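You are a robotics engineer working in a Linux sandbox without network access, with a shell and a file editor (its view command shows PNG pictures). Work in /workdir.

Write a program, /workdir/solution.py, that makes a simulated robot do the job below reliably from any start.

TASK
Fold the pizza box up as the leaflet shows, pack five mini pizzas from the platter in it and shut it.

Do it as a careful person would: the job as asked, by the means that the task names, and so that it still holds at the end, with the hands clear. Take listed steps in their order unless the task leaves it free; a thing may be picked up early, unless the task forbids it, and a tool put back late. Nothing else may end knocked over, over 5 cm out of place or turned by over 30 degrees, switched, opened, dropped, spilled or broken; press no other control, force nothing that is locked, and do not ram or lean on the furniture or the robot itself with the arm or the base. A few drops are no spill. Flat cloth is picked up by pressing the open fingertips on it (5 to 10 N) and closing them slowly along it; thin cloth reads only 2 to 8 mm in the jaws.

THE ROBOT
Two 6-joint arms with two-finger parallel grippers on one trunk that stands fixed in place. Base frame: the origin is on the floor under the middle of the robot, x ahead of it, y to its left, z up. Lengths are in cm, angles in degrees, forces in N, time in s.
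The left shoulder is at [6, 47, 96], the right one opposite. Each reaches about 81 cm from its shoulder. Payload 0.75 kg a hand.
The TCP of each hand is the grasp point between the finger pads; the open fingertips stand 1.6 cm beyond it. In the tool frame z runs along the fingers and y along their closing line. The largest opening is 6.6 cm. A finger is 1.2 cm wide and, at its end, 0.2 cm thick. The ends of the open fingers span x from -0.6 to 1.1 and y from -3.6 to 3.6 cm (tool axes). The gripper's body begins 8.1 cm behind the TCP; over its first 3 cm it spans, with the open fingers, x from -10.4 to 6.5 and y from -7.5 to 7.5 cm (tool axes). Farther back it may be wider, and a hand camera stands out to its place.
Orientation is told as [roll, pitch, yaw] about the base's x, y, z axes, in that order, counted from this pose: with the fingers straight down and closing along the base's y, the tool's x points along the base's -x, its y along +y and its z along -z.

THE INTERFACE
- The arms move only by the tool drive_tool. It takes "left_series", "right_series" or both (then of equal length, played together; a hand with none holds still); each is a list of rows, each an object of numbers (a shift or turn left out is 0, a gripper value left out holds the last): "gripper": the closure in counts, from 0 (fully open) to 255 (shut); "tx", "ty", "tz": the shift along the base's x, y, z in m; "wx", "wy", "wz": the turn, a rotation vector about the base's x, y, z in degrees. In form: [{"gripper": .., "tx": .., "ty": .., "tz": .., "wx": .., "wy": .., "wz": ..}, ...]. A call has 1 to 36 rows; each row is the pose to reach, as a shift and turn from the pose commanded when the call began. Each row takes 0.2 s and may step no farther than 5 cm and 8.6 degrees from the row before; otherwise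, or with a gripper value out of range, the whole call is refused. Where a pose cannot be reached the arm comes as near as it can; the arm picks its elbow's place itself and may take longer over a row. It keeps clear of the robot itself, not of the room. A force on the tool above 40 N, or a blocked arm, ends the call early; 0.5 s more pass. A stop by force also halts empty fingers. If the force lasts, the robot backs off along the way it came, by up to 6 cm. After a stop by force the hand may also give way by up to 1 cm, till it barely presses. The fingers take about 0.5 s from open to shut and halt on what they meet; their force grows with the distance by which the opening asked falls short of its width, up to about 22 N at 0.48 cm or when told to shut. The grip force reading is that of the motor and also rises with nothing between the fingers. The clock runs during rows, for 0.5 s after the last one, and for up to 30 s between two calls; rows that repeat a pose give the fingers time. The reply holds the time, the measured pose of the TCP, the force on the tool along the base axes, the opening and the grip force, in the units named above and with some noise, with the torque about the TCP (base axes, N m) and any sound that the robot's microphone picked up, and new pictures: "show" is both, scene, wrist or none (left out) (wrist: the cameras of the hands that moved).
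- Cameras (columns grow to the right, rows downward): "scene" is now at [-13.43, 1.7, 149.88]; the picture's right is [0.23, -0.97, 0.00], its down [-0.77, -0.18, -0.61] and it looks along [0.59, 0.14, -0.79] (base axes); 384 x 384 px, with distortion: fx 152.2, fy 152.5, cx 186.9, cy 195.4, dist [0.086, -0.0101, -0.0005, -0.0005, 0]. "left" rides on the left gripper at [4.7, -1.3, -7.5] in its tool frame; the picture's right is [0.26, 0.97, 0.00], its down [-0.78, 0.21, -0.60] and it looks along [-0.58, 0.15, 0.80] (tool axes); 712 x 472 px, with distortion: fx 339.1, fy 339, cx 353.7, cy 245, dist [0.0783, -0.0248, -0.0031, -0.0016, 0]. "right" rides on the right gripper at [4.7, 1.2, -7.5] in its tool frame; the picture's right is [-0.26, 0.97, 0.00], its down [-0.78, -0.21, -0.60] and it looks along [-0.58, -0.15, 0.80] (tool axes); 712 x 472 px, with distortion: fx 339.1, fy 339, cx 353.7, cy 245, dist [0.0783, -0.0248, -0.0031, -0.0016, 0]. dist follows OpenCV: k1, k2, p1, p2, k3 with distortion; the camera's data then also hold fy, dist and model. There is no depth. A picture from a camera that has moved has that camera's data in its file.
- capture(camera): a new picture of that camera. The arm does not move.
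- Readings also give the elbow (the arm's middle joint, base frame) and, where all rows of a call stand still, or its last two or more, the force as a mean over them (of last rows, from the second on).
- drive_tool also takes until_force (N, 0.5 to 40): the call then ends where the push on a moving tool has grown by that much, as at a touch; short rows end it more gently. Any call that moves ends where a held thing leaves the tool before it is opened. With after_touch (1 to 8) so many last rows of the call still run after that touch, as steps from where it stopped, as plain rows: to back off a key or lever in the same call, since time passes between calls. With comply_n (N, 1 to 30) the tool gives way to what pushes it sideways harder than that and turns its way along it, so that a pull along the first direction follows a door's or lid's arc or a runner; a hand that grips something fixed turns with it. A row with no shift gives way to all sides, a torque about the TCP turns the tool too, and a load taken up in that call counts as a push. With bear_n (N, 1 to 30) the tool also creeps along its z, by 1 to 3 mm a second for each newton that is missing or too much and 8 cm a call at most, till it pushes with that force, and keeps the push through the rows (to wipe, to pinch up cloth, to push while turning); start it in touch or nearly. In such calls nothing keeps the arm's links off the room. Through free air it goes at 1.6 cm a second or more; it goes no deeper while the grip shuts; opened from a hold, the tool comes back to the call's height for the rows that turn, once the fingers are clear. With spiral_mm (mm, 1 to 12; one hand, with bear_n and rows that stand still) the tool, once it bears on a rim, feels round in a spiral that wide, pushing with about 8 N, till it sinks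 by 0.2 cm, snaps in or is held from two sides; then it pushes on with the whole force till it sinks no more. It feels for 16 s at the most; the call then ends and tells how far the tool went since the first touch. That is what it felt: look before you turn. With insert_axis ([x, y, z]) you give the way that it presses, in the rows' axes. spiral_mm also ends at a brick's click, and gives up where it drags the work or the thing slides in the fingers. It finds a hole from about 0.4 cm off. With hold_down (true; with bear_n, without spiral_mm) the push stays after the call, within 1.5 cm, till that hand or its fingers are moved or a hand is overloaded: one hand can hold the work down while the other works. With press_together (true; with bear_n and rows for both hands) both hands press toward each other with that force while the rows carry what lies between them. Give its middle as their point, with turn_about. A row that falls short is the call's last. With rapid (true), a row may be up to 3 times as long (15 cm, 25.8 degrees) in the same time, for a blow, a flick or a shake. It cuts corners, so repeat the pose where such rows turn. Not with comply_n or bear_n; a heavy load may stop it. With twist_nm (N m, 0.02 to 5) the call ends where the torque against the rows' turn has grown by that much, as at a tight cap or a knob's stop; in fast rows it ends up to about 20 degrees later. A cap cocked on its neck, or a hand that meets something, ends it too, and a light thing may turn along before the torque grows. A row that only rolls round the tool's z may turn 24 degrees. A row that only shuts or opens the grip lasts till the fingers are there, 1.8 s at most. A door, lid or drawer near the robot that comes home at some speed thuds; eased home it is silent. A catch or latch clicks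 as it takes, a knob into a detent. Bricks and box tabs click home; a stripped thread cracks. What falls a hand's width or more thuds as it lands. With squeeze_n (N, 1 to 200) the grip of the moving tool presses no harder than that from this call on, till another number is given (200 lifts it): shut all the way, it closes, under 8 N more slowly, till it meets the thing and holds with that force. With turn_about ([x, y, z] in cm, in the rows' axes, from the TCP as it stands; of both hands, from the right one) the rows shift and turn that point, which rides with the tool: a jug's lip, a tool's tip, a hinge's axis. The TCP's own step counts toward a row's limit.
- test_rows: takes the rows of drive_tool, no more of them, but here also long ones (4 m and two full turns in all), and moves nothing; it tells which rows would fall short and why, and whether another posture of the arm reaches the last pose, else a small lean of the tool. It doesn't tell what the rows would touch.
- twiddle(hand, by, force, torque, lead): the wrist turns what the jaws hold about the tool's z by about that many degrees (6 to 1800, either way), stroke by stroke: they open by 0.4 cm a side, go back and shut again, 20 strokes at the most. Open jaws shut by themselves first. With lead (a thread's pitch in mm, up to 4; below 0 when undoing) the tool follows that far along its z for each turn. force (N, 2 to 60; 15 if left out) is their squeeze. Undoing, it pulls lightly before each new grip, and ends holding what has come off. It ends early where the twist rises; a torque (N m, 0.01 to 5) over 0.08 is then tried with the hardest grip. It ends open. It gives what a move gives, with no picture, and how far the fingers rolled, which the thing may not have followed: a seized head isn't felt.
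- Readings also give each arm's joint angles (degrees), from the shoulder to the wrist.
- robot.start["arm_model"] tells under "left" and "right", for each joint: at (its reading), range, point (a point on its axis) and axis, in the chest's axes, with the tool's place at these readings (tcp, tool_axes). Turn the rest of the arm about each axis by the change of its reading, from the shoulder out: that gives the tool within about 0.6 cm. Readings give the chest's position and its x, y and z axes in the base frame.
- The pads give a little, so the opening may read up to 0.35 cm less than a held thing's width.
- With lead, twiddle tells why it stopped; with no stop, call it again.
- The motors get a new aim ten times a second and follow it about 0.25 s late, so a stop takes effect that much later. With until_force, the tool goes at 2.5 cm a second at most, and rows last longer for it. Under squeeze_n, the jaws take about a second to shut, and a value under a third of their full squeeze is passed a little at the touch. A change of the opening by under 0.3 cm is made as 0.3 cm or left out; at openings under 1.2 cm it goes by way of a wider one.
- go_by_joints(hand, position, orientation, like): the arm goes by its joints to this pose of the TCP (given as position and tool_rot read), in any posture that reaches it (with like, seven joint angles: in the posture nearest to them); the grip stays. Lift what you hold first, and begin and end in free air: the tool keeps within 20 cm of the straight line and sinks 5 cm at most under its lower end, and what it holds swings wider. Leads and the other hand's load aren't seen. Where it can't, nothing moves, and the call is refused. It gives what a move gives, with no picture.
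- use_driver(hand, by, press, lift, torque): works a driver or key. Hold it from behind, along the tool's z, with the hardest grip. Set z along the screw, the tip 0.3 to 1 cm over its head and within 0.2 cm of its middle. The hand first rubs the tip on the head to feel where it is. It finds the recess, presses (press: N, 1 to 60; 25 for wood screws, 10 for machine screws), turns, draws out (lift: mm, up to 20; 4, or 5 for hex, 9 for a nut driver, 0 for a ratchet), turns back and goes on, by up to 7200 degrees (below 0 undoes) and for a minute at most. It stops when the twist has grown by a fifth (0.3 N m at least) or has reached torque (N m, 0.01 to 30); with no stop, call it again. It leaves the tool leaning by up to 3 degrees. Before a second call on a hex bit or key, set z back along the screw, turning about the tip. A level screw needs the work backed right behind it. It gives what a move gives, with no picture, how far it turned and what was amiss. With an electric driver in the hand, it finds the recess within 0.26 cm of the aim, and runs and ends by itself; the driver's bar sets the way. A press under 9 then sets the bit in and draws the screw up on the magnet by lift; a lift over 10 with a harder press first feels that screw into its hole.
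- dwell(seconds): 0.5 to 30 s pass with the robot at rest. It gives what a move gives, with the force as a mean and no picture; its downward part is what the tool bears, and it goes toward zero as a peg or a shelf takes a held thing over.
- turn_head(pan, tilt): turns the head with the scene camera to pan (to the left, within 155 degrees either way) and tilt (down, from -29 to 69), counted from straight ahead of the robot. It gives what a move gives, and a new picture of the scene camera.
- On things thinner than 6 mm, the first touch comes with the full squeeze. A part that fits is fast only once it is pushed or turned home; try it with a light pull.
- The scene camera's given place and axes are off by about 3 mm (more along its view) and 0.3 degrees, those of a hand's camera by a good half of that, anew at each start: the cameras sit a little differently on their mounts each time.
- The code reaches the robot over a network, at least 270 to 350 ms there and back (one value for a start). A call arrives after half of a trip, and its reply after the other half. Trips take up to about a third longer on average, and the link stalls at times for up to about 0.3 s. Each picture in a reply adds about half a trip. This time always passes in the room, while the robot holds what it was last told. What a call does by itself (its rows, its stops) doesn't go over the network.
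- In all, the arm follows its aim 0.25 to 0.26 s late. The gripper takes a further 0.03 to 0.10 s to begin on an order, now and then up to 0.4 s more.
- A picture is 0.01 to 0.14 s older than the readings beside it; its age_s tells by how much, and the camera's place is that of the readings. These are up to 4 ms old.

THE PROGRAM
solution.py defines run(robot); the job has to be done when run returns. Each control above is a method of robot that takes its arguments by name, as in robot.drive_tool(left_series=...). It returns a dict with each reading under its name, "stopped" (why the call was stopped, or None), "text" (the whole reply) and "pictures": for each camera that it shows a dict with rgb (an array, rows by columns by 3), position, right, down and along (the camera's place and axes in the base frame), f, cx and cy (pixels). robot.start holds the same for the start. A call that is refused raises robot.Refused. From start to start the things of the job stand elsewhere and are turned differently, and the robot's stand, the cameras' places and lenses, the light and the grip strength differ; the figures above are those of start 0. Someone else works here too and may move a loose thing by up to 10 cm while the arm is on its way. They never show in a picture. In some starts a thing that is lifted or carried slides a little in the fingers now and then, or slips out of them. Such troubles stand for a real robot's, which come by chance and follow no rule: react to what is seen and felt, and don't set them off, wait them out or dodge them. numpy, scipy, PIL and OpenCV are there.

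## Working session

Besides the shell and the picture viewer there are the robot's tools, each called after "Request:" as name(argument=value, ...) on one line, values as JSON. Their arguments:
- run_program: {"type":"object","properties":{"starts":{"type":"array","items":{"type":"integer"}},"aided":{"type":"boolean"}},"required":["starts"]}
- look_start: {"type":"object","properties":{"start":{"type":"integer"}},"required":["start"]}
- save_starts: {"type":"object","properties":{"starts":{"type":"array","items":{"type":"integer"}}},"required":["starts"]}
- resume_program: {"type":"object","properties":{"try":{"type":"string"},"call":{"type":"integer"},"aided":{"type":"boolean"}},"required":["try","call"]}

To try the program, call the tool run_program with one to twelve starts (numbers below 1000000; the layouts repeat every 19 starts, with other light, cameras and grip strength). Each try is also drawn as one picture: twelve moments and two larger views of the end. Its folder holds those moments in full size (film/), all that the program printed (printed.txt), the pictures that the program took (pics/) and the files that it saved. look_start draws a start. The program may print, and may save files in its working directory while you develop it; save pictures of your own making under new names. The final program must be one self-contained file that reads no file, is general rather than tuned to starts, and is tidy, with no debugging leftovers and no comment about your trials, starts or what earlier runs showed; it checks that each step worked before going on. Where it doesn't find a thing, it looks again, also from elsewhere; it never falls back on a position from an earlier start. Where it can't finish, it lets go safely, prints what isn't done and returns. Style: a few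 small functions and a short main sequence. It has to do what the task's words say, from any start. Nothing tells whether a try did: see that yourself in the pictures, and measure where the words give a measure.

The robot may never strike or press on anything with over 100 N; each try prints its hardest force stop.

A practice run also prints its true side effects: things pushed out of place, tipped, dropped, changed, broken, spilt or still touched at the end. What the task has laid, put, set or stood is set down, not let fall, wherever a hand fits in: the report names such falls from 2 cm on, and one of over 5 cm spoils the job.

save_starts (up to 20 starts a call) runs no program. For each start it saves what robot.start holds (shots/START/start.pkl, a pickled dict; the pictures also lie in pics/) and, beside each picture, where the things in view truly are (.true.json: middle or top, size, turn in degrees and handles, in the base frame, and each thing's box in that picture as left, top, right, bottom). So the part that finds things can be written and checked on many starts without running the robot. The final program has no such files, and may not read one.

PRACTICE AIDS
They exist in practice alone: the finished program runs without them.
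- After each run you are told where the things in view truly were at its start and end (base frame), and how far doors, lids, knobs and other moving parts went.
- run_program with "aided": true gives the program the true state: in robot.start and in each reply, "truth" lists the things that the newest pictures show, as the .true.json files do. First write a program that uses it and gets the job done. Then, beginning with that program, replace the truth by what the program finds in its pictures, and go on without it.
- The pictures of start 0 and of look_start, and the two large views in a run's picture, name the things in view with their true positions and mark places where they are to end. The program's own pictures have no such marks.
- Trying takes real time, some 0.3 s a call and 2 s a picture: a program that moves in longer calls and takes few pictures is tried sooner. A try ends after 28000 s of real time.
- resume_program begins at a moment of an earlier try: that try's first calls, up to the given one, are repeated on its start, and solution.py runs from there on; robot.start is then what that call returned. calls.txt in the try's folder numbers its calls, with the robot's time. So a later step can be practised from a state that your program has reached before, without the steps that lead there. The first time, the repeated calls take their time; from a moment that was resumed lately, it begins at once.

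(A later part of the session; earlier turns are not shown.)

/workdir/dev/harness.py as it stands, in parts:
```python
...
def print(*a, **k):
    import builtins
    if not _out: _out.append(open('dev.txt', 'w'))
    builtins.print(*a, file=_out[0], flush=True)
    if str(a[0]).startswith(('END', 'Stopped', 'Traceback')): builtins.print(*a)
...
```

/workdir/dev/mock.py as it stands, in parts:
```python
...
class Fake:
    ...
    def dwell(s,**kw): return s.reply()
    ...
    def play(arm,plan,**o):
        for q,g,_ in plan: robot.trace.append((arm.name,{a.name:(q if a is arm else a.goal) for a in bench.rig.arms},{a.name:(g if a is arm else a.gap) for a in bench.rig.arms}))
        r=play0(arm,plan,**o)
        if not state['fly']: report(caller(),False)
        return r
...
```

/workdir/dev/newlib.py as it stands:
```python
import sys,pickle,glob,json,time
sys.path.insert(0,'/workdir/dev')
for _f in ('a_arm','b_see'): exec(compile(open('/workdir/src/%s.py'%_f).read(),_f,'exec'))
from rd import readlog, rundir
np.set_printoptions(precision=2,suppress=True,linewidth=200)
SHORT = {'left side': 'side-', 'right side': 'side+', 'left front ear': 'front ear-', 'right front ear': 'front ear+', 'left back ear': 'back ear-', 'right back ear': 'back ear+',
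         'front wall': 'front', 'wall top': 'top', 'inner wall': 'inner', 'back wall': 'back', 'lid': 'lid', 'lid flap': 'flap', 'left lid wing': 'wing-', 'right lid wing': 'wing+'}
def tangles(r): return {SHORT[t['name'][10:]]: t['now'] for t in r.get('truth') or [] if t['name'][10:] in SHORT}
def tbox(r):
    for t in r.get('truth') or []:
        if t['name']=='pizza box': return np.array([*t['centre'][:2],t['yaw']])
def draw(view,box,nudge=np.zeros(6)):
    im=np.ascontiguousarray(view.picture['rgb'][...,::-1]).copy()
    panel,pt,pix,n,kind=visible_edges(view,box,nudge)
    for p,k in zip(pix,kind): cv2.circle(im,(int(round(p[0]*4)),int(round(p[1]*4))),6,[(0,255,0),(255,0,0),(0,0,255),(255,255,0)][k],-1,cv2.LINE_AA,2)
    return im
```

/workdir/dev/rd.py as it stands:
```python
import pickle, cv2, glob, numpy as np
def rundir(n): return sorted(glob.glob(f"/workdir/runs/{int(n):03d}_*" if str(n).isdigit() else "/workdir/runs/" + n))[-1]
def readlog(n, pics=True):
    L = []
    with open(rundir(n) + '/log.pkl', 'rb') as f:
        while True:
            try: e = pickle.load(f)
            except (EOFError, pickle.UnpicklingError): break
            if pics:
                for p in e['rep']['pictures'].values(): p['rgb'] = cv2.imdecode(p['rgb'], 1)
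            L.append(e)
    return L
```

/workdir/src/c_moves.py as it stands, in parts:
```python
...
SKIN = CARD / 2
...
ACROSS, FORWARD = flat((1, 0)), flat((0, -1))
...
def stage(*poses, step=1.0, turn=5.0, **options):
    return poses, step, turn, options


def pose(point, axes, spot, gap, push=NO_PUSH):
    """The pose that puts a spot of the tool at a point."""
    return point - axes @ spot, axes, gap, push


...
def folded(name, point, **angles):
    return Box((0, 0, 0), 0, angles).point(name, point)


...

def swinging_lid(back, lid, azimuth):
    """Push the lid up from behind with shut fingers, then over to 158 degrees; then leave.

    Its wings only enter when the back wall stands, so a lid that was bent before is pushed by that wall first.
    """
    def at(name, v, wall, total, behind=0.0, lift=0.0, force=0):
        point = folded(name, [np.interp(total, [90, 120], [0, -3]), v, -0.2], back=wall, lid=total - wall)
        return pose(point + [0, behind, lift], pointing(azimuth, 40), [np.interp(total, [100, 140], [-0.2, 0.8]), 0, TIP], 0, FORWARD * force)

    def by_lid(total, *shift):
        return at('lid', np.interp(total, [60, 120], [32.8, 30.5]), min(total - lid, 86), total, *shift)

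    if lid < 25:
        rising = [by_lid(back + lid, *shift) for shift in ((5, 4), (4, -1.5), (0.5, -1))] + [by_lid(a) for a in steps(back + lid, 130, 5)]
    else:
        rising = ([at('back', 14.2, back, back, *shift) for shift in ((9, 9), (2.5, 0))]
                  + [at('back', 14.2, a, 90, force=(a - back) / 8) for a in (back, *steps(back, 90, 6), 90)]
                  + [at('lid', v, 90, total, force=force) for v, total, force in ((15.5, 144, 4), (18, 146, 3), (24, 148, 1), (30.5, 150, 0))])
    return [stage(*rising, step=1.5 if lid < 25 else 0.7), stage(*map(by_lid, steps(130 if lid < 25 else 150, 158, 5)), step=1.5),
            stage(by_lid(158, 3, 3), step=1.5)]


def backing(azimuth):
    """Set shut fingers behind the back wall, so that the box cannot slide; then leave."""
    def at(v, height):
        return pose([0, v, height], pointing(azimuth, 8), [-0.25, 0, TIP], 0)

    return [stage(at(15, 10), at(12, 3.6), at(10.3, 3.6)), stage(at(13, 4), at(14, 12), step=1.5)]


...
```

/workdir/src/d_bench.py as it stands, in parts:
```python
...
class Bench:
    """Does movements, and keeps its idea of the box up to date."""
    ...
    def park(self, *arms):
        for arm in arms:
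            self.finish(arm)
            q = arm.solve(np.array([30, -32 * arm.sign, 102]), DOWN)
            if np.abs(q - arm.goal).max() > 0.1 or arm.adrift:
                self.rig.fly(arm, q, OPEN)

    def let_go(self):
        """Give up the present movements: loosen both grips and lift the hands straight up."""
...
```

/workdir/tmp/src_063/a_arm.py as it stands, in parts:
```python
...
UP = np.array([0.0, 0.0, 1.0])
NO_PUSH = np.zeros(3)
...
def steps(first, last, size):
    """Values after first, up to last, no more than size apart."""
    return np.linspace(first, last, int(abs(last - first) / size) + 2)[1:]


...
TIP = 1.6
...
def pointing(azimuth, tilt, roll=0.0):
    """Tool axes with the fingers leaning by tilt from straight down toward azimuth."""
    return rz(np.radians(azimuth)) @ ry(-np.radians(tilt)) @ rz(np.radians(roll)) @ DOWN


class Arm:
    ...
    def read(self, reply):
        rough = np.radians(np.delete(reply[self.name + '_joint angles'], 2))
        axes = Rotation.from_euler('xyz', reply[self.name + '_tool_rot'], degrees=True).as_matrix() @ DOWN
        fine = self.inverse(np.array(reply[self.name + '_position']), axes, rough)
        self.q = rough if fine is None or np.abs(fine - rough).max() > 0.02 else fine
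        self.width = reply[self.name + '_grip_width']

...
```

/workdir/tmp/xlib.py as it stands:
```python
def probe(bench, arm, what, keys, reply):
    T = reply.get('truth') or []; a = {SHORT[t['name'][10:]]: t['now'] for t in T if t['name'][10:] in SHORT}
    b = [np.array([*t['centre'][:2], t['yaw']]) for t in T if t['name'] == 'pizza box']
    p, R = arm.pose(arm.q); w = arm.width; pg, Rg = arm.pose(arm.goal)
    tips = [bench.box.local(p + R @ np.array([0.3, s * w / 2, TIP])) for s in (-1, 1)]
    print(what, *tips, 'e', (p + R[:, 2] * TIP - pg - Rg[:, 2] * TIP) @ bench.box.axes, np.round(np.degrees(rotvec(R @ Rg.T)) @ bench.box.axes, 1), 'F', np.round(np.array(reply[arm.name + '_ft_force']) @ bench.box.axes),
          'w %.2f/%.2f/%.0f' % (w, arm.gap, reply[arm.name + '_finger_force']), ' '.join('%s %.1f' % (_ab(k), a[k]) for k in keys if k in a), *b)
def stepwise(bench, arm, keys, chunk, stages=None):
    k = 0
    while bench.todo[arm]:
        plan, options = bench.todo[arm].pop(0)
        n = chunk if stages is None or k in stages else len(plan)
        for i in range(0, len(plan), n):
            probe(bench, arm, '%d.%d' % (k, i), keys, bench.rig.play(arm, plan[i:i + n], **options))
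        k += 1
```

```bash
cd /workdir; cat runs/064_start16/dev.txt | cut -c1-230 | head -90
```

```text
== shut at #473
#484 1392s tuck_lid (41.2 0.1 -1) err 0.76 0.06 0.0 [173 0.67][132 0.28][180 0.75][126 0.18] | top 83/88 back 89/? lid 68/67 flap 58/57 wing- 94/89
0 [  0.25 -11.91   8.34] [ 0.25 -5.96 11.22] e [-0.05 -0.04  0.18] [ 0.1 -0.2 -0.1] F [-5. -4.  1.] w 6.61/6.60/0 back 90.5 lid 68.4 flap 57.0 [40.4 -0.1 -1. ]
6 [  0.33 -12.5    9.83] [ 0.35 -6.02 11.16] e [ 0.04 -0.11  0.12] [ 0.2 -0.3 -0.2] F [-6. -5.  1.] w 6.61/6.60/0 back 90.5 lid 68.5 flap 57.0 [40.5 -0.1 -1. ]
12 [  0.4  -10.32  10.24] [ 0.44 -5.89 11.13] e [ 0.12 -0.31  0.13] [-0.1  0.  -0.5] F [-5. -7.  0.] w 4.52/4.50/0 back 90.5 lid 68.4 flap 61.2 [40.5 -0.2 -1. ]
18 [ 0.38 -9.31  9.7 ] [ 0.35 -4.99 11.01] e [ 0.07 -0.03  0.29] [ 0.2 -0.5  0.3] F [3. 0. 1.] w 4.52/4.50/2 back 90.5 lid 68.0 flap 86.4 [40.5 -0.2 -1. ]
24 [ 0.33 -8.58  8.98] [ 0.33 -4.23 10.35] e [ 0.03 -0.03  0.14] [-0.   0.1  0. ] F [-5. -9.  2.] w 4.56/4.50/2 back 90.3 lid 69.7 flap 106.1 [40.5 -0.2 -1. ]
30 [ 0.3  -8.22  8.16] [ 0.27 -3.97  9.7 ] e [-0.01  0.23  0.31] [ 0.1 -0.3  0.2] F [ 7.  4. -1.] w 4.52/4.50/2 back 90.1 lid 71.6 flap 115.0 [40.5 -0.2 -1. ]
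36 [ 0.15 -8.15  7.19] [ 0.1  -3.9   9.06] e [-0.17  0.48  0.47] [ 0.7 -0.3  0.5] F [ 6.  2. -0.] w 4.64/4.50/1 back 90.2 lid 73.7 flap 118.5 [40.5 -0.2 -1. ]
42 [ 0.07 -8.    6.24] [ 0.02 -3.97  8.28] e [-0.25  0.65  0.55] [ 0.6 -0.3  0.5] F [ 0. -2.  3.] w 4.52/4.50/1 back 90.1 lid 76.8 flap 122.8 [40.4 -0.2 -1. ]
48 [-0.04 -8.53  5.17] [-0.07 -4.6   7.4 ] e [-0.36  0.57  0.24] [ 0.5 -0.   0.4] F [ 5.  5. -4.] w 4.52/4.50/3 back 90.4 lid 80.4 flap 115.1 [40.4 -0.2 -1. ]
54 [ 0.2  -9.9   5.27] [ 0.15 -5.98  7.44] e [-0.12  0.08  0.13] [ 0.2 -0.2  0.6] F [ 5.  6. -3.] w 4.48/4.50/1 back 90.0 lid 81.5 flap 94.6 [40.4 -0.3 -1. ]
0 [  0.33 -12.74  10.07] [ 0.31 -8.84 12.22] e [ 0.02  0.22 -0.08] [ 0.1 -0.3  0.1] F [ 5.  4. -4.] w 4.45/4.50/0 back 90.1 lid 81.5 flap 94.6 [40.4 -0.3 -1. ]
#506 1447s look (41.1 0.1 -1) err 0.74 0.13 -0.2 [116 0.45][304 0.70][161 0.33][186 0.13] | top 83/88 back 44/? lid 51/46 flap 65/68
#508 1452s look (41.2 0.1 -1) err 0.77 0.06 -0.2 [126 0.58] | top 83/88
#519 1488s tuck_lid (41.1 0.0 -1) err 0.72 0.01 0.0 [162 0.65][131 0.25][167 0.65][116 0.31] | top 83/88 back 88/? lid 71/74 flap 67/68
0 [  0.29 -11.77   8.2 ] [ 0.31 -5.94 11.22] e [0.   0.   0.19] [ 0.2 -0.2 -0.3] F [-5. -3.  0.] w 6.57/6.60/0 back 90.4 lid 68.7 flap 68.2 [40.4  0.  -1. ]
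6 [  0.34 -12.36   9.43] [ 0.35 -6.   11.07] e [ 0.04 -0.06  0.03] [ 0.1 -0.1 -0.1] F [-5. -4.  0.] w 6.57/6.60/0 back 90.5 lid 69.0 flap 68.2 [40.4  0.  -1. ]
12 [ 0.4  -9.95  9.79] [ 0.42 -5.61 10.89] e [ 0.11 -0.22 -0.  ] [-0.   0.1 -0.2] F [-5. -6.  0.] w 4.48/4.50/0 back 90.5 lid 69.2 flap 68.2 [40.4 -0.1 -1. ]
18 [ 0.41 -9.3   9.58] [ 0.39 -5.01 10.87] e [ 0.1  -0.03  0.16] [ 0.  -0.3  0.1] F [-2. -4.  2.] w 4.48/4.50/1 back 90.4 lid 68.7 flap 83.9 [40.4 -0.1 -1. ]
24 [ 0.38 -8.48  8.94] [ 0.39 -4.22 10.32] e [0.09 0.02 0.11] [ 0.5 -0.1 -0.1] F [-5. -7.  1.] w 4.48/4.50/1 back 90.4 lid 69.8 flap 104.5 [40.4 -0.1 -1. ]
30 [ 0.29 -8.11  8.16] [ 0.25 -3.87  9.71] e [-0.02  0.34  0.31] [ 0.1 -0.3  0.5] F [ 5.  4. -1.] w 4.52/4.50/1 back 90.2 lid 71.8 flap 114.9 [40.4 -0.1 -1. ]
36 [ 0.24 -8.24  7.13] [ 0.22 -4.09  8.92] e [-0.07  0.34  0.37] [ 0.3 -0.2  0.2] F [ 6.  3. -1.] w 4.52/4.50/1 back 90.2 lid 74.7 flap 114.8 [40.4 -0.1 -1. ]
42 [ 0.19 -8.25  6.19] [ 0.16 -4.25  8.21] e [-0.12  0.38  0.49] [ 0.5 -0.4  0.3] F [ 2. -1.  3.] w 4.48/4.50/1 back 90.2 lid 77.5 flap 115.5 [40.4 -0.1 -1. ]
48 [ 0.06 -8.65  5.12] [ 0.02 -4.71  7.33] e [-0.26  0.46  0.18] [ 0.2 -0.3  0.4] F [4. 4. 0.] w 4.52/4.50/2 back 90.4 lid 80.9 flap 108.9 [40.4 -0.1 -1. ]
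54 [ 0.47 -9.91  5.25] [ 0.44 -5.99  7.41] e [0.16 0.07 0.11] [ 0.1 -0.3  0.3] F [ 5.  4. -6.] w 4.48/4.50/0 back 90.2 lid 81.6 flap 94.7 [40.4 -0.1 -1. ]
0 [  0.43 -12.79  10.09] [ 0.43 -8.87 12.26] e [ 0.13  0.18 -0.05] [ 0.1 -0.3 -0.1] F [ 5.  5. -3.] w 4.48/4.50/0 back 90.2 lid 81.5 flap 94.7 [40.4 -0.1 -1. ]
#541 1542s look (41.2 -0.1 -1) err 0.78 0.06 0.1 [127 0.65][288 0.73][163 0.40][178 0.14] | top 83/88 back 49/? lid 52/50 flap 67/68
#543 1547s look (41.2 -0.1 -1) err 0.83 0.07 0.2 [126 0.58] | top 83/88
  #548 stopped in row 13 (left hand): the arm was blocked (hand on something outside); the commanded pose is now the measured one
Trying again to shut the lid: stopped in row 13 (left hand): the arm was blocked (hand on something outside); the commanded pose is now the measured one
#555 1547s search (40.0 -1.5 -4) err -0.80 -0.20 -1.8  | top 83/87 be- 97/92
#559 1599s recover (41.6 -1.2 -2) err 0.79 0.11 -0.2 [139 0.50][277 0.82][177 0.33][170 0.14] | top 83/87 back 51/? lid 52/50 flap 64/68
#564 1614s look (41.6 -1.2 -2) err 0.79 0.09 -0.2 [132 0.51][299 0.78][162 0.37][177 0.14] | top 83/87 back 50/? lid 52/50 flap 67/68
#575 1653s tuck_lid (41.2 -1.2 -1) err 0.68 0.01 -0.7 [170 0.82][122 0.25][179 0.79][117 0.29] | back 84/? lid 74/73 flap 65/68
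0 [  0.16 -11.97   7.89] [ 0.17 -6.07 10.87] e [-0.13 -0.15 -0.16] [-0.1  0.  -0. ] F [-2. -2. -2.] w 6.61/6.60/0 back 90.5 lid 69.7 flap 68.0 [40.5 -1.3 -1. ]
6 [  0.34 -12.5    9.52] [ 0.37 -6.08 11.1 ] e [ 0.06 -0.17  0.07] [-0.  -0.1 -0.2] F [-5. -4.  2.] w 6.61/6.60/0 back 90.5 lid 69.0 flap 68.0 [40.5 -1.3 -1. ]
12 [  0.27 -10.03   9.96] [ 0.28 -5.63 11.02] e [-0.02 -0.22  0.11] [-0.3 -0.1 -0.1] F [-6. -7.  1.] w 4.52/4.50/1 back 90.5 lid 68.7 flap 68.0 [40.5 -1.3 -1. ]
18 [ 0.32 -9.51  9.64] [ 0.33 -5.17 10.91] e [ 0.03 -0.03  0.12] [ 0.   0.  -0.1] F [ 7.  5. -1.] w 4.52/4.50/0 back 90.5 lid 68.6 flap 81.0 [40.5 -1.3 -1. ]
24 [ 0.27 -8.65  9.21] [ 0.27 -4.35 10.59] e [-0.03  0.06  0.21] [ 0.2 -0.1 -0.1] F [-4. -6.  2.] w 4.52/4.50/1 back 90.5 lid 68.9 flap 101.7 [40.5 -1.3 -1. ]
30 [ 0.24 -8.18  8.31] [ 0.19 -3.91  9.78] e [-0.09  0.24  0.18] [ 0.  -0.4  0.5] F [ 5.  3. -0.] w 4.52/4.50/1 back 90.4 lid 71.5 flap 116.2 [40.5 -1.3 -1. ]
36 [ 0.07 -8.23  7.4 ] [ 0.04 -4.05  9.13] e [-0.24  0.33  0.38] [ 0.3 -0.6  0.2] F [7. 5. 0.] w 4.52/4.50/2 back 90.4 lid 73.4 flap 115.8 [40.5 -1.3 -1. ]
42 [ 0.08 -8.26  6.03] [ 0.03 -4.21  8.03] e [-0.24  0.4   0.32] [ 0.1 -0.5  0.5] F [ 2. -2.  4.] w 4.52/4.50/2 back 90.4 lid 77.9 flap 117.3 [40.5 -1.3 -1. ]
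48 [ 0.04 -8.39  5.13] [ 0.01 -4.46  7.36] e [-0.27  0.42  0.27] [ 0.4 -0.2  0.4] F [ 0. -0.  3.] w 4.52/4.50/1 back 90.4 lid 80.6 flap 115.5 [40.5 -1.4 -1. ]
54 [ 0.2  -9.78  5.29] [ 0.16 -5.86  7.45] e [-0.12  0.19  0.15] [ 0.2 -0.2  0.5] F [ 5.  5. -4.] w 4.48/4.50/0 back 90.3 lid 81.1 flap 94.9 [40.5 -1.4 -1. ]
0 [  0.25 -12.93  10.3 ] [ 0.23 -9.01 12.47] e [-0.06  0.05  0.16] [ 0.2 -0.3  0.1] F [ 6.  4. -2.] w 4.48/4.50/0 back 90.3 lid 81.1 flap 95.0 [40.5 -1.4 -1. ]
#597 1707s look (41.3 -1.4 -1) err 0.75 0.12 0.3 [140 0.65][288 0.77][157 0.36][175 0.11] | top 83/87 back 50/? lid 52/50 flap 68/69
#599 1712s look (41.3 -1.4 -1) err 0.78 0.06 0.3 [122 0.55] | top 83/87
  #604 stopped in row 12 (left hand): the arm was blocked (hand on something outside); the commanded pose is now the measured one
Trying again to shut the lid: stopped in row 12 (left hand): the arm was blocked (hand on something outside); the commanded pose is now the measured one
Stopped: could not shut the lid. Not done: shut.
END [40.8 -2.2 -1. ] lid 54 wing+ 96 top 87 flap 68 wing- 89 front 89 inner 92 back 60 be+ 91
```

View /workdir/runs/064_start16/film.png

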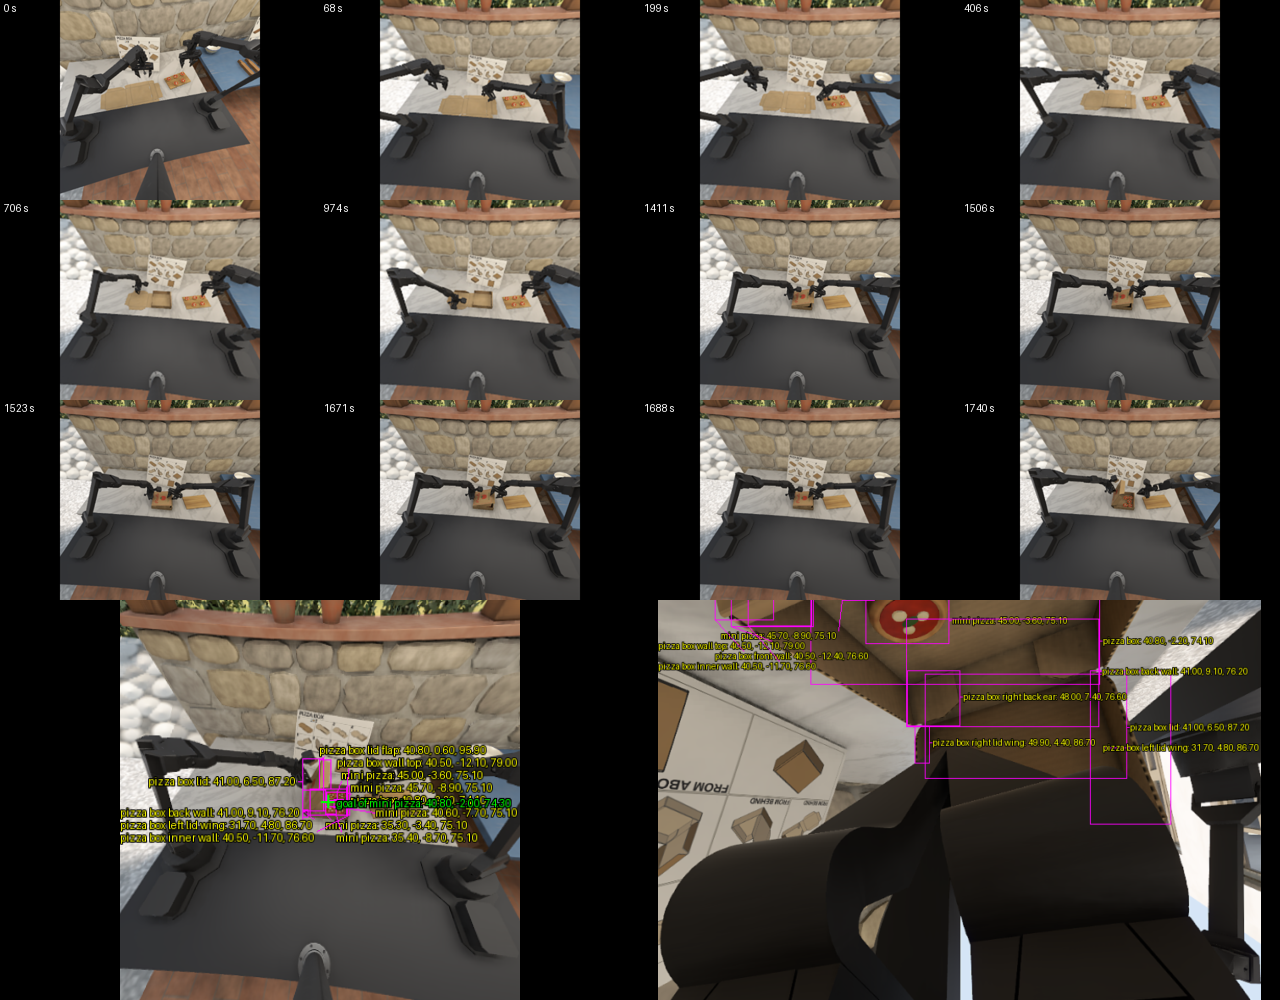

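```bash
cd /workdir && diff tmp/src_063/c_moves.py src/c_moves.py; diff tmp/src_063/e_job.py src/e_job.py; for s in 1 10 11 17 24 34 28 37 12; do sed -n '/== shut/,$p' runs/063_start$s/dev.txt | grep -v "==" | sed 's/.*|//' | tr '\n' ';' | cut -c1-260; echo; done
```

```text
284,285c284
<     """Push the lid up from behind with shut fingers and over to 130, then to 158 degrees; then leave."""
<     axes = pointing(azimuth, 40)
---
>     """Push the lid up from behind with shut fingers, then over to 158 degrees; then leave.
287,295c286,302
<     def at(a, behind=0.0, lift=0.0):
<         wall = min(a - lid, 86)
<         point = folded('lid', [np.interp(a, [90, 120], [0, -3]), np.interp(a, [60, 120], [32.8, 30.5]), -0.2], back=wall, lid=a - wall)
<         return pose(point + [0, behind, lift], axes, [np.interp(a, [100, 140], [-0.2, 0.8]), 0, TIP], 0)
< 
<     start = back + lid
<     return [stage(at(start, 5, 4), at(start, 4, -1.5), at(start, 0.5, -1), *map(at, steps(start, 130, 5)), step=1.5),
<             stage(*map(at, steps(130, 158, 5)), step=1.5),
<             stage(at(158, 3, 3), step=1.5)]
---
>     Its wings only enter when the back wall stands, so a lid that was bent before is pushed by that wall first.
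>     """
>     def at(name, v, wall, total, behind=0.0, lift=0.0, force=0):
>         point = folded(name, [np.interp(total, [90, 120], [0, -3]), v, -0.2], back=wall, lid=total - wall)
>         return pose(point + [0, behind, lift], pointing(azimuth, 40), [np.interp(total, [100, 140], [-0.2, 0.8]), 0, TIP], 0, FORWARD * force)
> 
>     def by_lid(total, *shift):
>         return at('lid', np.interp(total, [60, 120], [32.8, 30.5]), min(total - lid, 86), total, *shift)
> 
>     if lid < 25:
>         rising = [by_lid(back + lid, *shift) for shift in ((5, 4), (4, -1.5), (0.5, -1))] + [by_lid(a) for a in steps(back + lid, 130, 5)]
>     else:
>         rising = ([at('back', 14.2, back, back, *shift) for shift in ((9, 9), (2.5, 0))]
>                   + [at('back', 14.2, a, 90, force=(a - back) / 8) for a in (back, *steps(back, 90, 6), 90)]
>                   + [at('lid', v, 90, total, force=force) for v, total, force in ((15.5, 144, 4), (18, 146, 3), (24, 148, 1), (30.5, 150, 0))])
>     return [stage(*rising, step=1.5 if lid < 25 else 0.7), stage(*map(by_lid, steps(130 if lid < 25 else 150, 158, 5)), step=1.5),
>             stage(by_lid(158, 3, 3), step=1.5)]
307,308c314,315
<     """Take the half shut lid over by its flap; then bend the flap in behind the front wall and down."""
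<     axes, outer = jaws(-FORWARD, ACROSS, 40, lean)
---
>     """Hold the half shut lid down with the upper finger; then bend its flap with the lower pad, and lower it in behind the front wall."""
>     lever, span = 2.6, 4.5
310,317c317,332
<     def at(lid, a, force=0, off=0.0, shift=NO_PUSH):
<         point = folded('flap', [0, 36.8, -SKIN - off], back=88, lid=lid - 88, flap=a)
<         return pose(point + shift, axes, pad(5.5, -outer, lean), 5.5, -FORWARD * force)
< 
<     way = (160, 75, 1), (161, 88, 2), (162, 100, 3), (166, 102, 3), (170, 102, 3), (173, 100, 3), (173, 75, 0)
<     return [stage(at(start, angle, 0, 0.5, FORWARD * 5 - 6 * axes[:, 2]), at(start, angle, 0, 0.5, -3 * axes[:, 2]), at(start, angle, 0, 0.5), at(start, angle), at(158, angle + 10)),
<             stage(*[at(*w) for w in way for _ in range(3)], step=0.3, turn=2),
<             stage(at(173, 75, 0, 0, FORWARD * 3 + UP * 5), step=1.5)]
---
>     def rise_for(total, a):
>         return np.degrees(np.arcsin((lever * cos_sin(a)[1] + SKIN) / span)) + total - 180
> 
>     def holding(total, rise, gap, back=0.0, lift=0.0):
>         axes, upper = jaws(-FORWARD, ACROSS, rise, lean)
>         return pose(folded('lid', [0, 32.3, -SKIN], back=88, lid=total - 88) + UP * lift - axes[:, 2] * back, axes, pad(gap, upper, lean), gap)
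> 
>     def bending(total, a, force, shift=NO_PUSH):
>         axes, upper = jaws(-FORWARD, ACROSS, rise_for(total, a), lean)
>         point = folded('flap', [0, 34.3 + lever, -SKIN], back=88, lid=total - 88, flap=a)
>         return pose(point + shift, axes, pad(span, -upper, lean), span, -FORWARD * force)
> 
>     way = (160, angle, 0), (160, 75, 1), (160, 90, 2.5), (161, 104, 4), (166, 105, 4), (170, 105, 4), (172.5, 102, 3), (172.5, 75, 0)
>     return [stage(holding(start, 40, OPEN, 9), holding(start, 40, OPEN, 0.5, 0.5), *[holding(160, 40, OPEN)] * 2),
>             stage(*[holding(160, rise, OPEN) for rise in steps(40, rise_for(160, angle), 5)], *[bending(*w) for w in way for _ in range(3)], step=0.3, turn=3),
>             stage(bending(172.5, 75, 0, FORWARD * 3 + UP * 5), step=1.5)]
134c134
<     curl(bench, bench.left, 'flap', 50, 113, 5)
---
>     curl(bench, bench.left, 'flap', 48, 113, 5)
229c229
<     bench.begin(right, (pressing(np.array([0, -9.9, WALL]), pointing(85 - more, 42), 10, FORWARD * 10 + UP * 4) for more in (0, 10, 20)))
---
>     bench.begin(right, (pressing(np.array([0, -9.9, WALL]), pointing(85 - more, 55), 10, FORWARD * 10 + UP * 4) for more in (0, 10, 20)))
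 top 84/88 back 88/? lid 71/67 flap 57/58 wing- 96/90; top 84/88 back 89/? lid 84/86 flap 92/90 wing- 96/90; top 84/88 back 89/? lid 88/93 flap 84/86 wing- 96/90;END [41.6 -0.3  0. ] be- 90 top 88 fe- 90 back 88 front 89 inner 91 flap 86 be+ 90 wing- 90 lid 93

 top 83/89 back 88/? lid 68/66 flap 59/59; top 83/89 back 86/? lid 83/86 flap 86/90; top 84/89 back 92/? lid 88/94 flap 86/86;END [39.7  0.4  1. ] top 89 fe- 90 be- 90 back 88 front 89 inner 90 flap 86 be+ 90;

 top 84/89 back 89/? lid 67/66 flap 62/58 wing- 94/90; top 84/89 back 89/? lid 83/86 flap 86/90 wing- 94/90; top 84/89 back 91/? lid 95/94 flap 84/86 wing- 94/90;END [39.7 -0.8 -5. ] top 89 fe- 90 be- 90 front 89 inner 90 flap 86 back 88 be+ 90 wing- 90 lid 94

 top 83/88 back 88/? lid 70/67 flap 55/55 wing- 95/89; top 83/88 back 88/? lid 84/86 flap 86/90 wing- 95/89; top 83/88 back 88/? lid 93/94 flap 86/86 wing- 95/89;END [41.4 -2.1 -3. ] top 88 fe- 90 front 89 inner 91 be- 90 flap 86 back 88 be+ 90 side- 90 wing- 

 top 80/89 back 90/? lid 67/67 flap 59/58 wing- 97/89; top 80/89 back 87/? lid 85/86 flap 86/90 wing- 97/89; top 80/89 back 91/? lid 88/93 flap 86/87 wing- 97/89;END [41.3 -1.1 -3. ] top 89 fe- 90 be- 90 front 89 inner 90 back 88 flap 87 be+ 90 wing- 89 lid 93

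 top 79/88 inner 86/91 back 89/? lid 68/66 flap 61/58 wing- 96/91; top 80/88 inner 86/91 back 89/? lid 84/86 flap 92/90 wing- 96/91; top 80/88 inner 86/91 back 91/? lid 89/93 flap 86/87 wing- 96/91;END [40.1 -1.6  0. ] top 88 fe- 90 front 89 inner 91 flap 87 b

 top 83/89 back 88/? lid 68/66 flap 54/55; top 83/89 back 89/? lid 85/86 flap 84/90; top 83/89 back 91/? lid 88/93 flap 86/87;END [40.9 -1.2  0. ] top 89 fe- 90 front 89 be- 90 inner 90 flap 87 back 87 be+ 90 side- 89 wing- 91 lid 93 wing+ 97 side+ 89;

 top 82/89 back 88/? lid 69/66 flap 55/56; top 82/89 back 85/? lid 85/86 flap 86/90; top 82/89 back 89/? lid 93/94 flap 86/86;END [41.8 -0.9  0. ] top 89 fe- 90 front 89 be- 90 inner 90 flap 86 back 88 be+ 90 side- 89 wing- 90 lid 94;

 top 82/90 back 89/? lid 67/66 flap 59/59 wing- 96/90; top 82/90 back 87/? lid 85/85 flap 84/90 wing- 96/90; top 82/90 back 91/? lid 90/93 flap 86/87 wing- 96/90;END [39.5 -0.5 -3. ] top 90 be- 90 fe- 90 front 89 back 88 inner 90 flap 87 be+ 90 wing- 90 lid 93
```

```bash
cd /workdir && for s in runs/062_start*; do if grep -q "FLAP REST" $s/dev.txt; then echo $s; sed -n '/FLAP REST/,$p' $s/dev.txt | grep -E "FLAP|back [0-9]" | sed -E 's/^([0-9.]+) .*(back [0-9.]+ lid [0-9.]+ flap [0-9.]+).*/\1 \2/' | grep -v "^#" | tr '\n' ';' | sed 's/back //g; s/lid //g; s/flap //g' | cut -c1-520; echo; fi; done
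```

```text
runs/062_start16
FLAP REST 80.07689887184486 77.9;0.0 90.5 60.5 78.5;0.5 90.5 61.8 78.4;0.10 90.5 62.1 78.4;0.15 89.6 65.9 79.2;0.20 88.2 67.1 80.4;0.25 85.7 72.1 76.8;0.30 85.5 76.6 69.6;0.35 90.5 70.6 69.2;0.40 90.5 70.6 68.9;1.0 88.6 58.6 78.5;END [40.7 -5.2 37. ] -18 59 wing+ 94 be+ 90 wing- 90 top 87 79 inner 92 front 89 side+ 89;

runs/062_start2
FLAP REST 56.48601457958613 55.6;0.0 90.5 69.2 74.7;0.5 90.5 70.9 86.0;0.10 90.5 72.0 95.0;0.15 90.5 74.6 100.2;0.20 90.5 77.1 101.6;0.25 90.5 79.3 101.8;0.30 90.5 82.1 100.7;0.35 87.4 84.7 91.3;0.40 86.8 85.4 90.4;1.0 86.7 85.4 90.4;END [41.5 -0.5  3. ] fe- 90 top 90 be- 90 front 89 inner 89 88 86 be+ 90 side- 89 wing- 90 94;

runs/062_start22
FLAP REST 54.42168949210287 54.6;0.0 90.5 68.3 76.2;0.5 90.5 70.5 82.8;0.10 90.5 71.1 93.7;0.15 90.5 74.5 97.8;0.20 90.5 76.4 101.6;0.25 90.5 78.6 101.6;0.30 90.5 81.6 101.3;0.35 86.8 85.0 90.6;0.40 86.8 85.0 90.6;1.0 86.7 85.1 90.4;END [40.9 -1.1 -2. ] top 88 fe- 90 front 89 be- 90 inner 91 86 88 be+ 90 side- 89 wing- 90 94 wing+ 96 side+ 89;

runs/062_start25
FLAP REST 54.8525112583827 56.9;0.0 88.6 72.4 70.7;0.5 88.5 72.8 85.6;0.10 88.5 73.7 96.1;0.15 88.5 76.5 100.9;0.20 88.6 79.6 100.9;0.25 88.6 81.8 101.1;0.30 88.7 84.4 98.9;0.35 86.8 86.0 90.4;0.40 86.8 86.0 90.3;1.0 86.8 86.0 90.3;END [40.7 -0.2 -3. ] top 89 be- 90 fe- 90 front 89 inner 90 88 86 be+ 90 wing- 90 side- 90 94;

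runs/062_start28
FLAP REST 42.096439999222895 45.4;0.0 89.5 72.6 64.8;0.5 88.5 74.5 76.4;0.10 87.8 78.2 78.5;0.15 86.5 81.8 77.8;0.20 86.3 82.1 77.4;0.25 86.2 82.2 77.1;0.30 86.2 82.3 76.7;0.35 89.2 83.4 58.4;0.40 90.5 83.0 52.4;1.0 90.2 61.7 46.2;END [42.1 -0.3 -2. ] wing- 91 34 51 top 86 fe- 90 be- 89 wing+ 94 50;

runs/062_start32
FLAP REST 58.47534202621076 58.5;0.0 90.5 69.3 79.3;0.5 90.5 70.3 91.8;0.10 90.5 71.5 103.0;0.15 90.5 75.5 107.5;0.20 90.5 77.9 107.6;0.25 90.5 80.3 104.3;0.30 90.5 82.2 104.6;0.35 87.9 84.2 91.8;0.40 87.9 84.2 91.8;1.0 87.2 84.9 91.0;END [39.3 -0.6 -5. ] top 90 be- 90 fe- 90 front 89 88 inner 90 86 be+ 90 wing- 90 94 side- 90 wing+ 97 side+ 90;

runs/062_start37
FLAP REST 46.164513212792976 44.4;0.0 88.6 74.0 59.2;0.5 88.2 75.1 74.5;0.10 87.1 80.4 72.8;0.15 86.5 83.4 69.9;0.20 86.8 86.0 60.6;0.25 87.0 88.2 48.0;0.30 87.0 89.3 38.5;0.35 88.3 88.3 38.0;0.40 89.8 87.1 38.0;1.0 90.2 63.8 38.1;
```

```bash
cd /workdir/dev && cat t_calls.py | head -30; BASE=473 python3 t_calls.py 064_start16 509 513 back,lid 2>&1 | cut -c1-220;  BASE=473 python3 t_calls.py 064_start16 544 549 back,lid 2>&1 | cut -c1-220; BASE=473 python3 t_calls.py 064_start16 600 606 back,lid 2>&1 | cut -c1-220
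```

```text
from newlib import *
L=readlog(sys.argv[1],False); a,b=int(sys.argv[2]),int(sys.argv[3]); keys=sys.argv[4].split(',') if len(sys.argv)>4 else []
import os
base=int(os.environ.get('BASE',0))
sts=sorted(glob.glob(rundir(sys.argv[1])+'/st_*.pkl'))
for e in L[a-base:b-base+1]:
    n=e['n']+base; r=e['rep']
    if 'left_position' not in r: print(n,e['name']); continue
    S=pickle.load(open(([s for s in sts if int(s[-7:-4])<n] or sts)[-1],'rb')); box=Box(*S['boxes'][0]); out=''
    for i,h in enumerate(('left','right')):
        if h+'_series' in e['kw']:
            arm=Arm(h,r); arm.error=S['arms'][i]['error']; p,R=arm.pose(arm.q); w=r[h+'_grip_width']
            tips=[box.local(p+R@np.array([0.3,s*w/2,TIP])) for s in (-1,1)]
            out+='%s %d rows tips %s %s F%s w%.2f/%.0f '%(h[0],len(e['kw'][h+'_series']),tips[0],tips[1],np.round(np.array(r[h+'_ft_force'])@box.axes),w,r[h+'_finger_force'])
    t=tangles(r); tb=tbox(r)
    print(n,e['name'][:5],out,' '.join('%s %.0f'%(k,t[k]) for k in keys if k in t),'' if tb is None else tb,r['stopped'] or '')
509 drive r 12 rows tips [-0.   -9.69 11.82] [-0.   -9.69 11.82] F[-4. -2.  2.] w0.00/23   [40.4  0.  -1. ] 
510 drive r 10 rows tips [-0.09 -9.66  5.61] [-0.09 -9.66  5.61] F[-4. -4. 16.] w0.00/24  back 48 [40.4  0.  -1. ] 
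511 drive l 22 rows tips [-0.2  22.49 11.44] [-0.2  22.49 11.44] F[1. 0. 3.] w0.00/24  lid 46 [40.4  0.  -1. ] 
512 drive l 36 rows tips [-2.29 10.09  5.26] [-2.29 10.09  5.26] F[ 6.  3. -6.] w0.00/23  back 90 lid 48 [40.4  0.  -1. ] 
513 drive l 23 rows tips [-2.83 -3.53 13.07] [-2.83 -3.53 13.07] F[-4.  6.  0.] w0.00/23  lid 65 [40.4  0.  -1. ] 
544 drive r 12 rows tips [ 0.05 -9.9  11.84] [ 0.05 -9.9  11.84] F[-5. -3.  2.] w0.00/26  lid 50 [40.4 -0.2 -1. ] 
545 drive r 10 rows tips [ 0.04 -9.89  5.45] [ 0.04 -9.89  5.45] F[-2. -2. 13.] w0.00/26  back 52 [40.4 -0.2 -1. ] 
546 drive l 22 rows tips [-0.15 22.24 11.6 ] [-0.15 22.24 11.6 ] F[ 0. -1.  3.] w0.00/25  back 52 lid 50 [40.4 -0.2 -1. ] 
547 drive l 36 rows tips [-2.45  9.9   5.59] [-2.45  9.9   5.59] F[ 1.  8. -4.] w0.00/24  back 90 lid 49 [40.4 -0.3 -1. ] 
548 drive l 22 rows tips [2.61 7.94 9.71] [2.61 7.94 9.71] F[ 2. -2. -0.] w0.00/25  back 80 lid 53 [41.  -1.3 -3. ] stopped in row 13 (left hand): the arm was blocked (hand on something outside); the commanded pose is no
549 drive l 8 rows tips [ 2.36  8.04 13.01] [ 2.36  8.04 13.01] F[ 1. -1. -4.] w0.00/25  back 60 lid 53 [41.  -1.3 -3. ] 
600 drive r 12 rows tips [-0.08 -9.93 12.16] [-0.08 -9.93 12.16] F[-4. -2.  1.] w0.00/25  lid 50 [40.5 -1.5 -1. ] 
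601 drive r 10 rows tips [ 0.18 -9.81  5.45] [ 0.18 -9.81  5.45] F[-1. -1. 14.] w0.00/25   [40.5 -1.5 -1. ] 
602 drive l 22 rows tips [-0.09 22.29 11.71] [-0.09 22.29 11.71] F[1. 0. 3.] w0.00/26  back 52 lid 50 [40.5 -1.5 -1. ] 
603 drive l 36 rows tips [-2.37  9.9   5.64] [-2.37  9.9   5.64] F[ 2.  7. -3.] w0.00/26  back 90 lid 49 [40.5 -1.5 -1. ] 
604 drive l 22 rows tips [2.63 8.12 9.57] [2.63 8.12 9.57] F[ 3. -2. -0.] w0.00/26  back 69 lid 53 [40.8 -2.2 -1. ] stopped in row 12 (left hand): the arm was blocked (hand on something outside); the commanded pose is no
605 drive l 8 rows tips [ 2.34  8.22 13.08] [ 2.34  8.22 13.08] F[ 1. -1. -4.] w0.00/26  back 60 lid 54 [40.8 -2.2 -1. ] 
606 drive r 10 rows tips [  0.88 -11.65  13.25] [  0.88 -11.65  13.25] F[-0.  1. -4.] w0.00/25  back 60 lid 54 [40.8 -2.2 -1. ] 
```

```bash
cd /workdir/dev && cat > /tmp/q.py <<'EOF'
from newlib import *
L=readlog('064_start16',False)
for n in (512,513,547,548,603,604):
    e=L[n-473]; r=e['rep']
    print(n, r['clock'], r['left_joint angles'], r['left_position'], r['left_tool_rot'], r['left_torque'])
    if n in (548,):
        print(r['text'][:700]); 
        print(np.round([[x[k]*100 for k in ('tx','ty','tz')] for x in e['kw']['left_series']],1).tolist())
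EOF
cp /tmp/q.py q.py; python3 q.py; ls ../runs/064_start16/film; tail -5 ../runs/064_start16/calls.txt | cut -c1-200
```

```text
512 1471.4 [38.1, 28.0, 0.0, 113.6, 78.9, 24.6, -99.8] [38.77, 10.95, 81.0] [-8.3, -39.7, -64.4] [-0.09, 0.12, -0.07]
513 1476.8 [51.6, 31.8, 0.0, 86.9, 34.4, 29.9, -42.0] [37.86, -2.27, 88.39] [-8.0, -38.3, -65.4] [-0.11, -0.09, 0.12]
547 1566.5 [38.9, 27.5, 0.0, 113.4, 77.5, 23.9, -97.0] [38.58, 10.57, 81.31] [-8.5, -39.4, -63.5] [-0.03, 0.15, -0.06]
548 1569.8 [38.6, 27.6, 0.0, 102.4, 54.4, 23.9, -68.1] [43.37, 8.67, 85.2] [-7.1, -39.3, -58.5] [0.01, 0.07, -0.13]
clock: 1569.8
left_position: [43.37, 8.67, 85.2]
left_tool_rot: [-7.1, -39.3, -58.5]
left_ft_force: [2.1, -1.9, -0.1]
left_torque: [0.01, 0.07, -0.13]
left_grip_width: 0.0
left_finger_force: 24.8
left_joint angles: [38.6, 27.6, 0.0, 102.4, 54.4, 23.9, -68.1]
left_elbow: [21.01, 35.01, 119.8]
right_position: [42.37, -13.03, 81.17]
right_tool_rot: [2.6, -56.2, 79.3]
right_ft_force: [0.1, 0.2, -0.9]
right_torque: [0.1, 0.04, 0.03]
right_grip_width: 0.0
right_finger_force: 25.7
right_joint angles: [27.1, 34.6, 0.0, 112.1, 97.4, 43.6, -137.3]
right_elbow: [25.5, -37.0, 117.29]
left joints allow a turn about the tool's z of: [100.0, -240.0]
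chest position: [-0.01, 0.01, 96.01]
chest axes: [[1.0, -
[[0.0, -0.5, 0.4], [0.0, -0.9, 0.7], [0.0, -1.4, 1.1], [-0.0, -1.9, 1.3], [-0.0, -2.4, 1.3], [-0.1, -2.9, 1.3], [-0.2, -3.3, 1.1], [-0.3, -3.8, 1.4], [-0.3, -4.3, 1.7], [-0.2, -4.9, 2.0], [-0.2, -5.4, 2.4], [-0.2, -5.9, 2.7], [-0.2, -6.4, 3.0], [-0.2, -7.0, 3.3], [-0.2, -7.5, 3.6], [-0.2, -8.1, 3.9], [-0.2, -8.6, 4.1], [-0.2, -9.2, 4.4], [-0.1, -9.7, 4.7], [-0.1, -10.3, 5.0], [-0.1, -10.8, 5.3], [-0.1, -11.4, 5.6]]
603 1731.5 [40.4, 28.4, 0.0, 111.3, 75.7, 22.9, -93.7] [38.66, 9.28, 81.33] [-8.2, -39.4, -63.4] [0.02, 0.12, -0.15]
604 1734.7 [39.6, 28.9, 0.0, 100.2, 52.0, 24.2, -64.7] [43.44, 7.58, 85.04] [-7.5, -39.0, -58.2] [0.07, 0.13, -0.16]
00_0s.png
01_68s.png
02_199s.png
03_406s.png
04_706s.png
05_974s.png
06_1411s.png
07_1506s.png
08_1523s.png
09_1671s.png
10_1688s.png
11_1740s.png
603 1731.5 s drive_tool
604 1734.7 s drive_tool
605 1737.1 s drive_tool
606 1739.9 s drive_tool
607 1740.2 s capture
```

```bash
cd /workdir && sed -n 1,75p src/b_see.py
```

```text
# ---------------------------------------------------------------- the box

CARD = 0.3
TABLE = 74.0


def mirrored(points):
    return points + [(-u, v) for u, v in points[::-1]]


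def make_panels():
    """name: (parent, a point of the crease, direction from the crease outward, outline), all in the flat blank."""
    panels = {
        'base': (None, (0, 0), (0, 0), mirrored([(9.65, -10.16), (9.65, 10.16)])),
        'front': ('base', (0, -10.16), (0, -1), mirrored([(9.75, -14.96), (9.75, -10.16)])),
        'top': ('front', (0, -14.96), (0, -1), mirrored([(9.3, -15.64), (9.3, -14.96)])),
        'inner': ('top', (0, -15.64), (0, -1), mirrored([(9.2, -20.2), (9.3, -15.64)])),
        'back': ('base', (0, 10.16), (0, 1), mirrored([(9.65, 10.16), (9.65, 14.96)])),
        'lid': ('back', (0, 14.96), (0, 1), mirrored([(9.2, 14.96), (9.2, 34.3)])),
        'flap': ('lid', (0, 34.3), (0, 1), mirrored([(8.75, 34.3), (7.6, 38.4)]))}
    for s, k in ((-1, '-'), (1, '+')):
        for name, parent, crease, out, outline in (
                ('side', 'base', (9.65, 0), (1, 0), [(9.65, -9.83), (14.45, -9.83), (14.45, 9.83), (9.65, 9.83)]),
                ('front ear', 'side' + k, (0, -9.83), (0, -1), [(9.95, -15.75), (13.1, -15.75), (14.3, -13.95), (14.3, -9.83), (9.95, -9.83)]),
                ('back ear', 'side' + k, (0, 9.83), (0, 1), [(9.95, 9.83), (14.3, 9.83), (14.3, 13.5), (13.2, 15.35), (9.95, 15.35)]),
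                ('wing', 'lid', (9.2, 26), (1, 0), [(9.2, 15.5), (10.4, 15.85), (11.5, 16.8), (12.4, 18.2), (13.15, 20.1), (13.15, 32.3), (9.2, 33.7)])):
            panels[name + k] = (parent, (s * crease[0], crease[1]), (s * out[0], out[1]), [(s * u, v) for u, v in outline[::s]])
    return panels


PANELS = make_panels()
NAMES = list(PANELS)
OUTLINES = [np.array(panel[3], float) for panel in PANELS.values()]
EDGES = [np.roll(outline, -1, 0) - outline for outline in OUTLINES]
OUTWARD = [np.c_[e[:, 1], -e[:, 0]] / np.linalg.norm(e, axis=1, keepdims=True) for e in EDGES]


def make_samples():
    """Points on the panels' outlines and on the two slots: panel, u, v, outward u, outward v, is a slot."""
    samples = [(0, s * u, -9.55, 0, 1, 1) for s in (-1, 1) for u in np.linspace(3.8, 6.8, 8)]
    for i in range(len(NAMES)):
        for corner, edge, out in zip(OUTLINES[i], EDGES[i], OUTWARD[i]):
            count = max(1, round(np.linalg.norm(edge) / 0.6))
            samples += [(i, *(corner + edge * (k + 0.5) / count), *out, 0) for k in range(count)]
    return np.array(samples)


SAMPLES = make_samples()


def flat(v):
    return np.array([v[0], v[1], 0.0])


def family(names):
    """Indices of these panels and of all that hang on them."""
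    names = set(names)
    for name, panel in PANELS.items():
        if panel[0] in names:
            names.add(name)
    return [NAMES.index(name) for name in names]


class Box:
    """Where the box is and how far each crease is folded."""

    def __init__(self, place, yaw, angles=None):
        self.place, self.yaw = np.array(place, float), wrapped(yaw)
        self.angles = dict(dict.fromkeys(NAMES[1:], 0.0), **(angles or {}))
        self.axes = rz(np.radians(yaw))

    def but(self, shift=(0, 0), turn=0.0, angles=None):
        return Box(self.place + flat(shift), self.yaw + turn, {**self.angles, **(angles or {})})

    def world(self, p):
```

```bash
cd /workdir && python3 - <<'EOF'
import re
s=open('src/c_moves.py').read()
a=s.index("def swinging_lid"); b=s.index("def backing")
new='''def swinging_lid(back, lid, azimuth):
    """Push the lid up from behind with shut fingers, then over to 158 degrees; then leave.

    Its wings only enter while the back wall stands, so a lid that was bent before is pushed by that wall first, and then close to it.
    """
    def at(name, v, wall, total, behind=0.0, lift=0.0, push=NO_PUSH):
        point = folded(name, [np.interp(total, [90, 120], [0, -3]), v, -0.2], back=wall, lid=total - wall)
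        return pose(point + [0, behind, lift], pointing(azimuth, 40), [np.interp(total, [100, 140], [-0.2, 0.8]), 0, TIP], 0, push)

    def by_lid(total, *shift):
        return at('lid', np.interp(total, [60, 120], [32.8, 30.5]), min(total - lid, 86), total, *shift)

    if lid < 25:
        rising = [by_lid(back + lid, *shift) for shift in ((5, 4), (4, -1.5), (0.5, -1))] + [by_lid(a) for a in steps(back + lid, 130, 5)]
        over = [by_lid(a) for a in steps(130, 158, 5)]
    else:
        rising = ([at('back', 14.2, back, 120, *shift) for shift in ((9, 9), (2.5, 0))]
                  + [at('back', 14.2, a, 120, push=FORWARD * (a - back) / 8) for a in (back, *steps(back, 90, 6), 90)]
                  + [at('lid', v, 90, total, push=(FORWARD - UP) * 3) for v, total in ((15.3, 150), (17.5, 166))])
        over = [at('lid', 22, 88, 164, push=FORWARD - UP), by_lid(160)]
    return [stage(*rising, step=1.5 if lid < 25 else 0.6), stage(*over, step=1.2), stage(by_lid(158, 3, 3), step=1.5)]


'''
s=s[:a]+new+s[b:]
s=s.replace("folded('lid', [0, 32.3, -SKIN], back=88, lid=total - 88)","folded('lid', [0, 32.3, -SKIN], back=90, lid=total - 90)")
s=s.replace("back=88, lid=total - 88, flap=a)","back=90, lid=total - 90, flap=a)")
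s=s.replace("way = (160, angle, 0), (160, 75, 1), (160, 90, 2.5), (161, 104, 4), (166, 105, 4), (170, 105, 4), (172.5, 102, 3), (172.5, 75, 0)",
 "way = (160, angle, 0), (160, 75, 1), (160, 90, 2.5), (161, 102, 3), (166, 103, 2.5), (170, 103, 2.5), (173, 99, 2), (173, 75, 0)")
open('src/c_moves.py','w').write(s)
EOF
sed -i "s/curl(bench, bench.left, 'flap', 48, 113, 5)/curl(bench, bench.left, 'flap', 46, 109, 5)/" src/e_job.py
cat tmp/xlib.py > tmp/x65.py
cat >> tmp/x65.py <<'EOF'
_last = {}
_fin0 = Bench.finish
def _finish(self, arm):
    if arm is self.right and _last.get('tuck') and self.todo[arm]:
        _last['tuck'] = False; _last['n'] = _last.get('n', 0) + 1
        if _last['n'] <= FORCED:
            print('FORCED'); self.todo[arm] = []; return self.let_go()
        plan, options = self.todo[arm].pop(0)
        for a, b in ((0, 28), (28, 36), (36, 42), (42, 48), (48, 99)):
            probe(self, arm, '%d' % b, ('back', 'lid', 'flap'), self.rig.play(arm, plan[a:b], show='scene', **options))
    return _fin0(self, arm)
Bench.finish = _finish
_back0 = backing
def backing(azimuth):
    _last['tuck'] = True
    return _back0(azimuth)
_shut0 = shut
def shut(bench):
    _shut0(bench)
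    bench.park(*bench.rig.arms); bench.robot.dwell(seconds=15)
STEPS = STEPS[:-1] + (shut,)
FORCED = 2
EOF
EXTRA=tmp/x65.py python3 dev/mock.py 16 2>&1 | tail -4; EXTRA=tmp/x65.py LIMIT=3300 dev/mk.sh - 063_start16 473 shut
```

```text
        (choice 4) raise_front
        (choice 3) one_more/aim_at_pizza
FORCED
16 done calls 411 clock 1176 pics 96 
built
```

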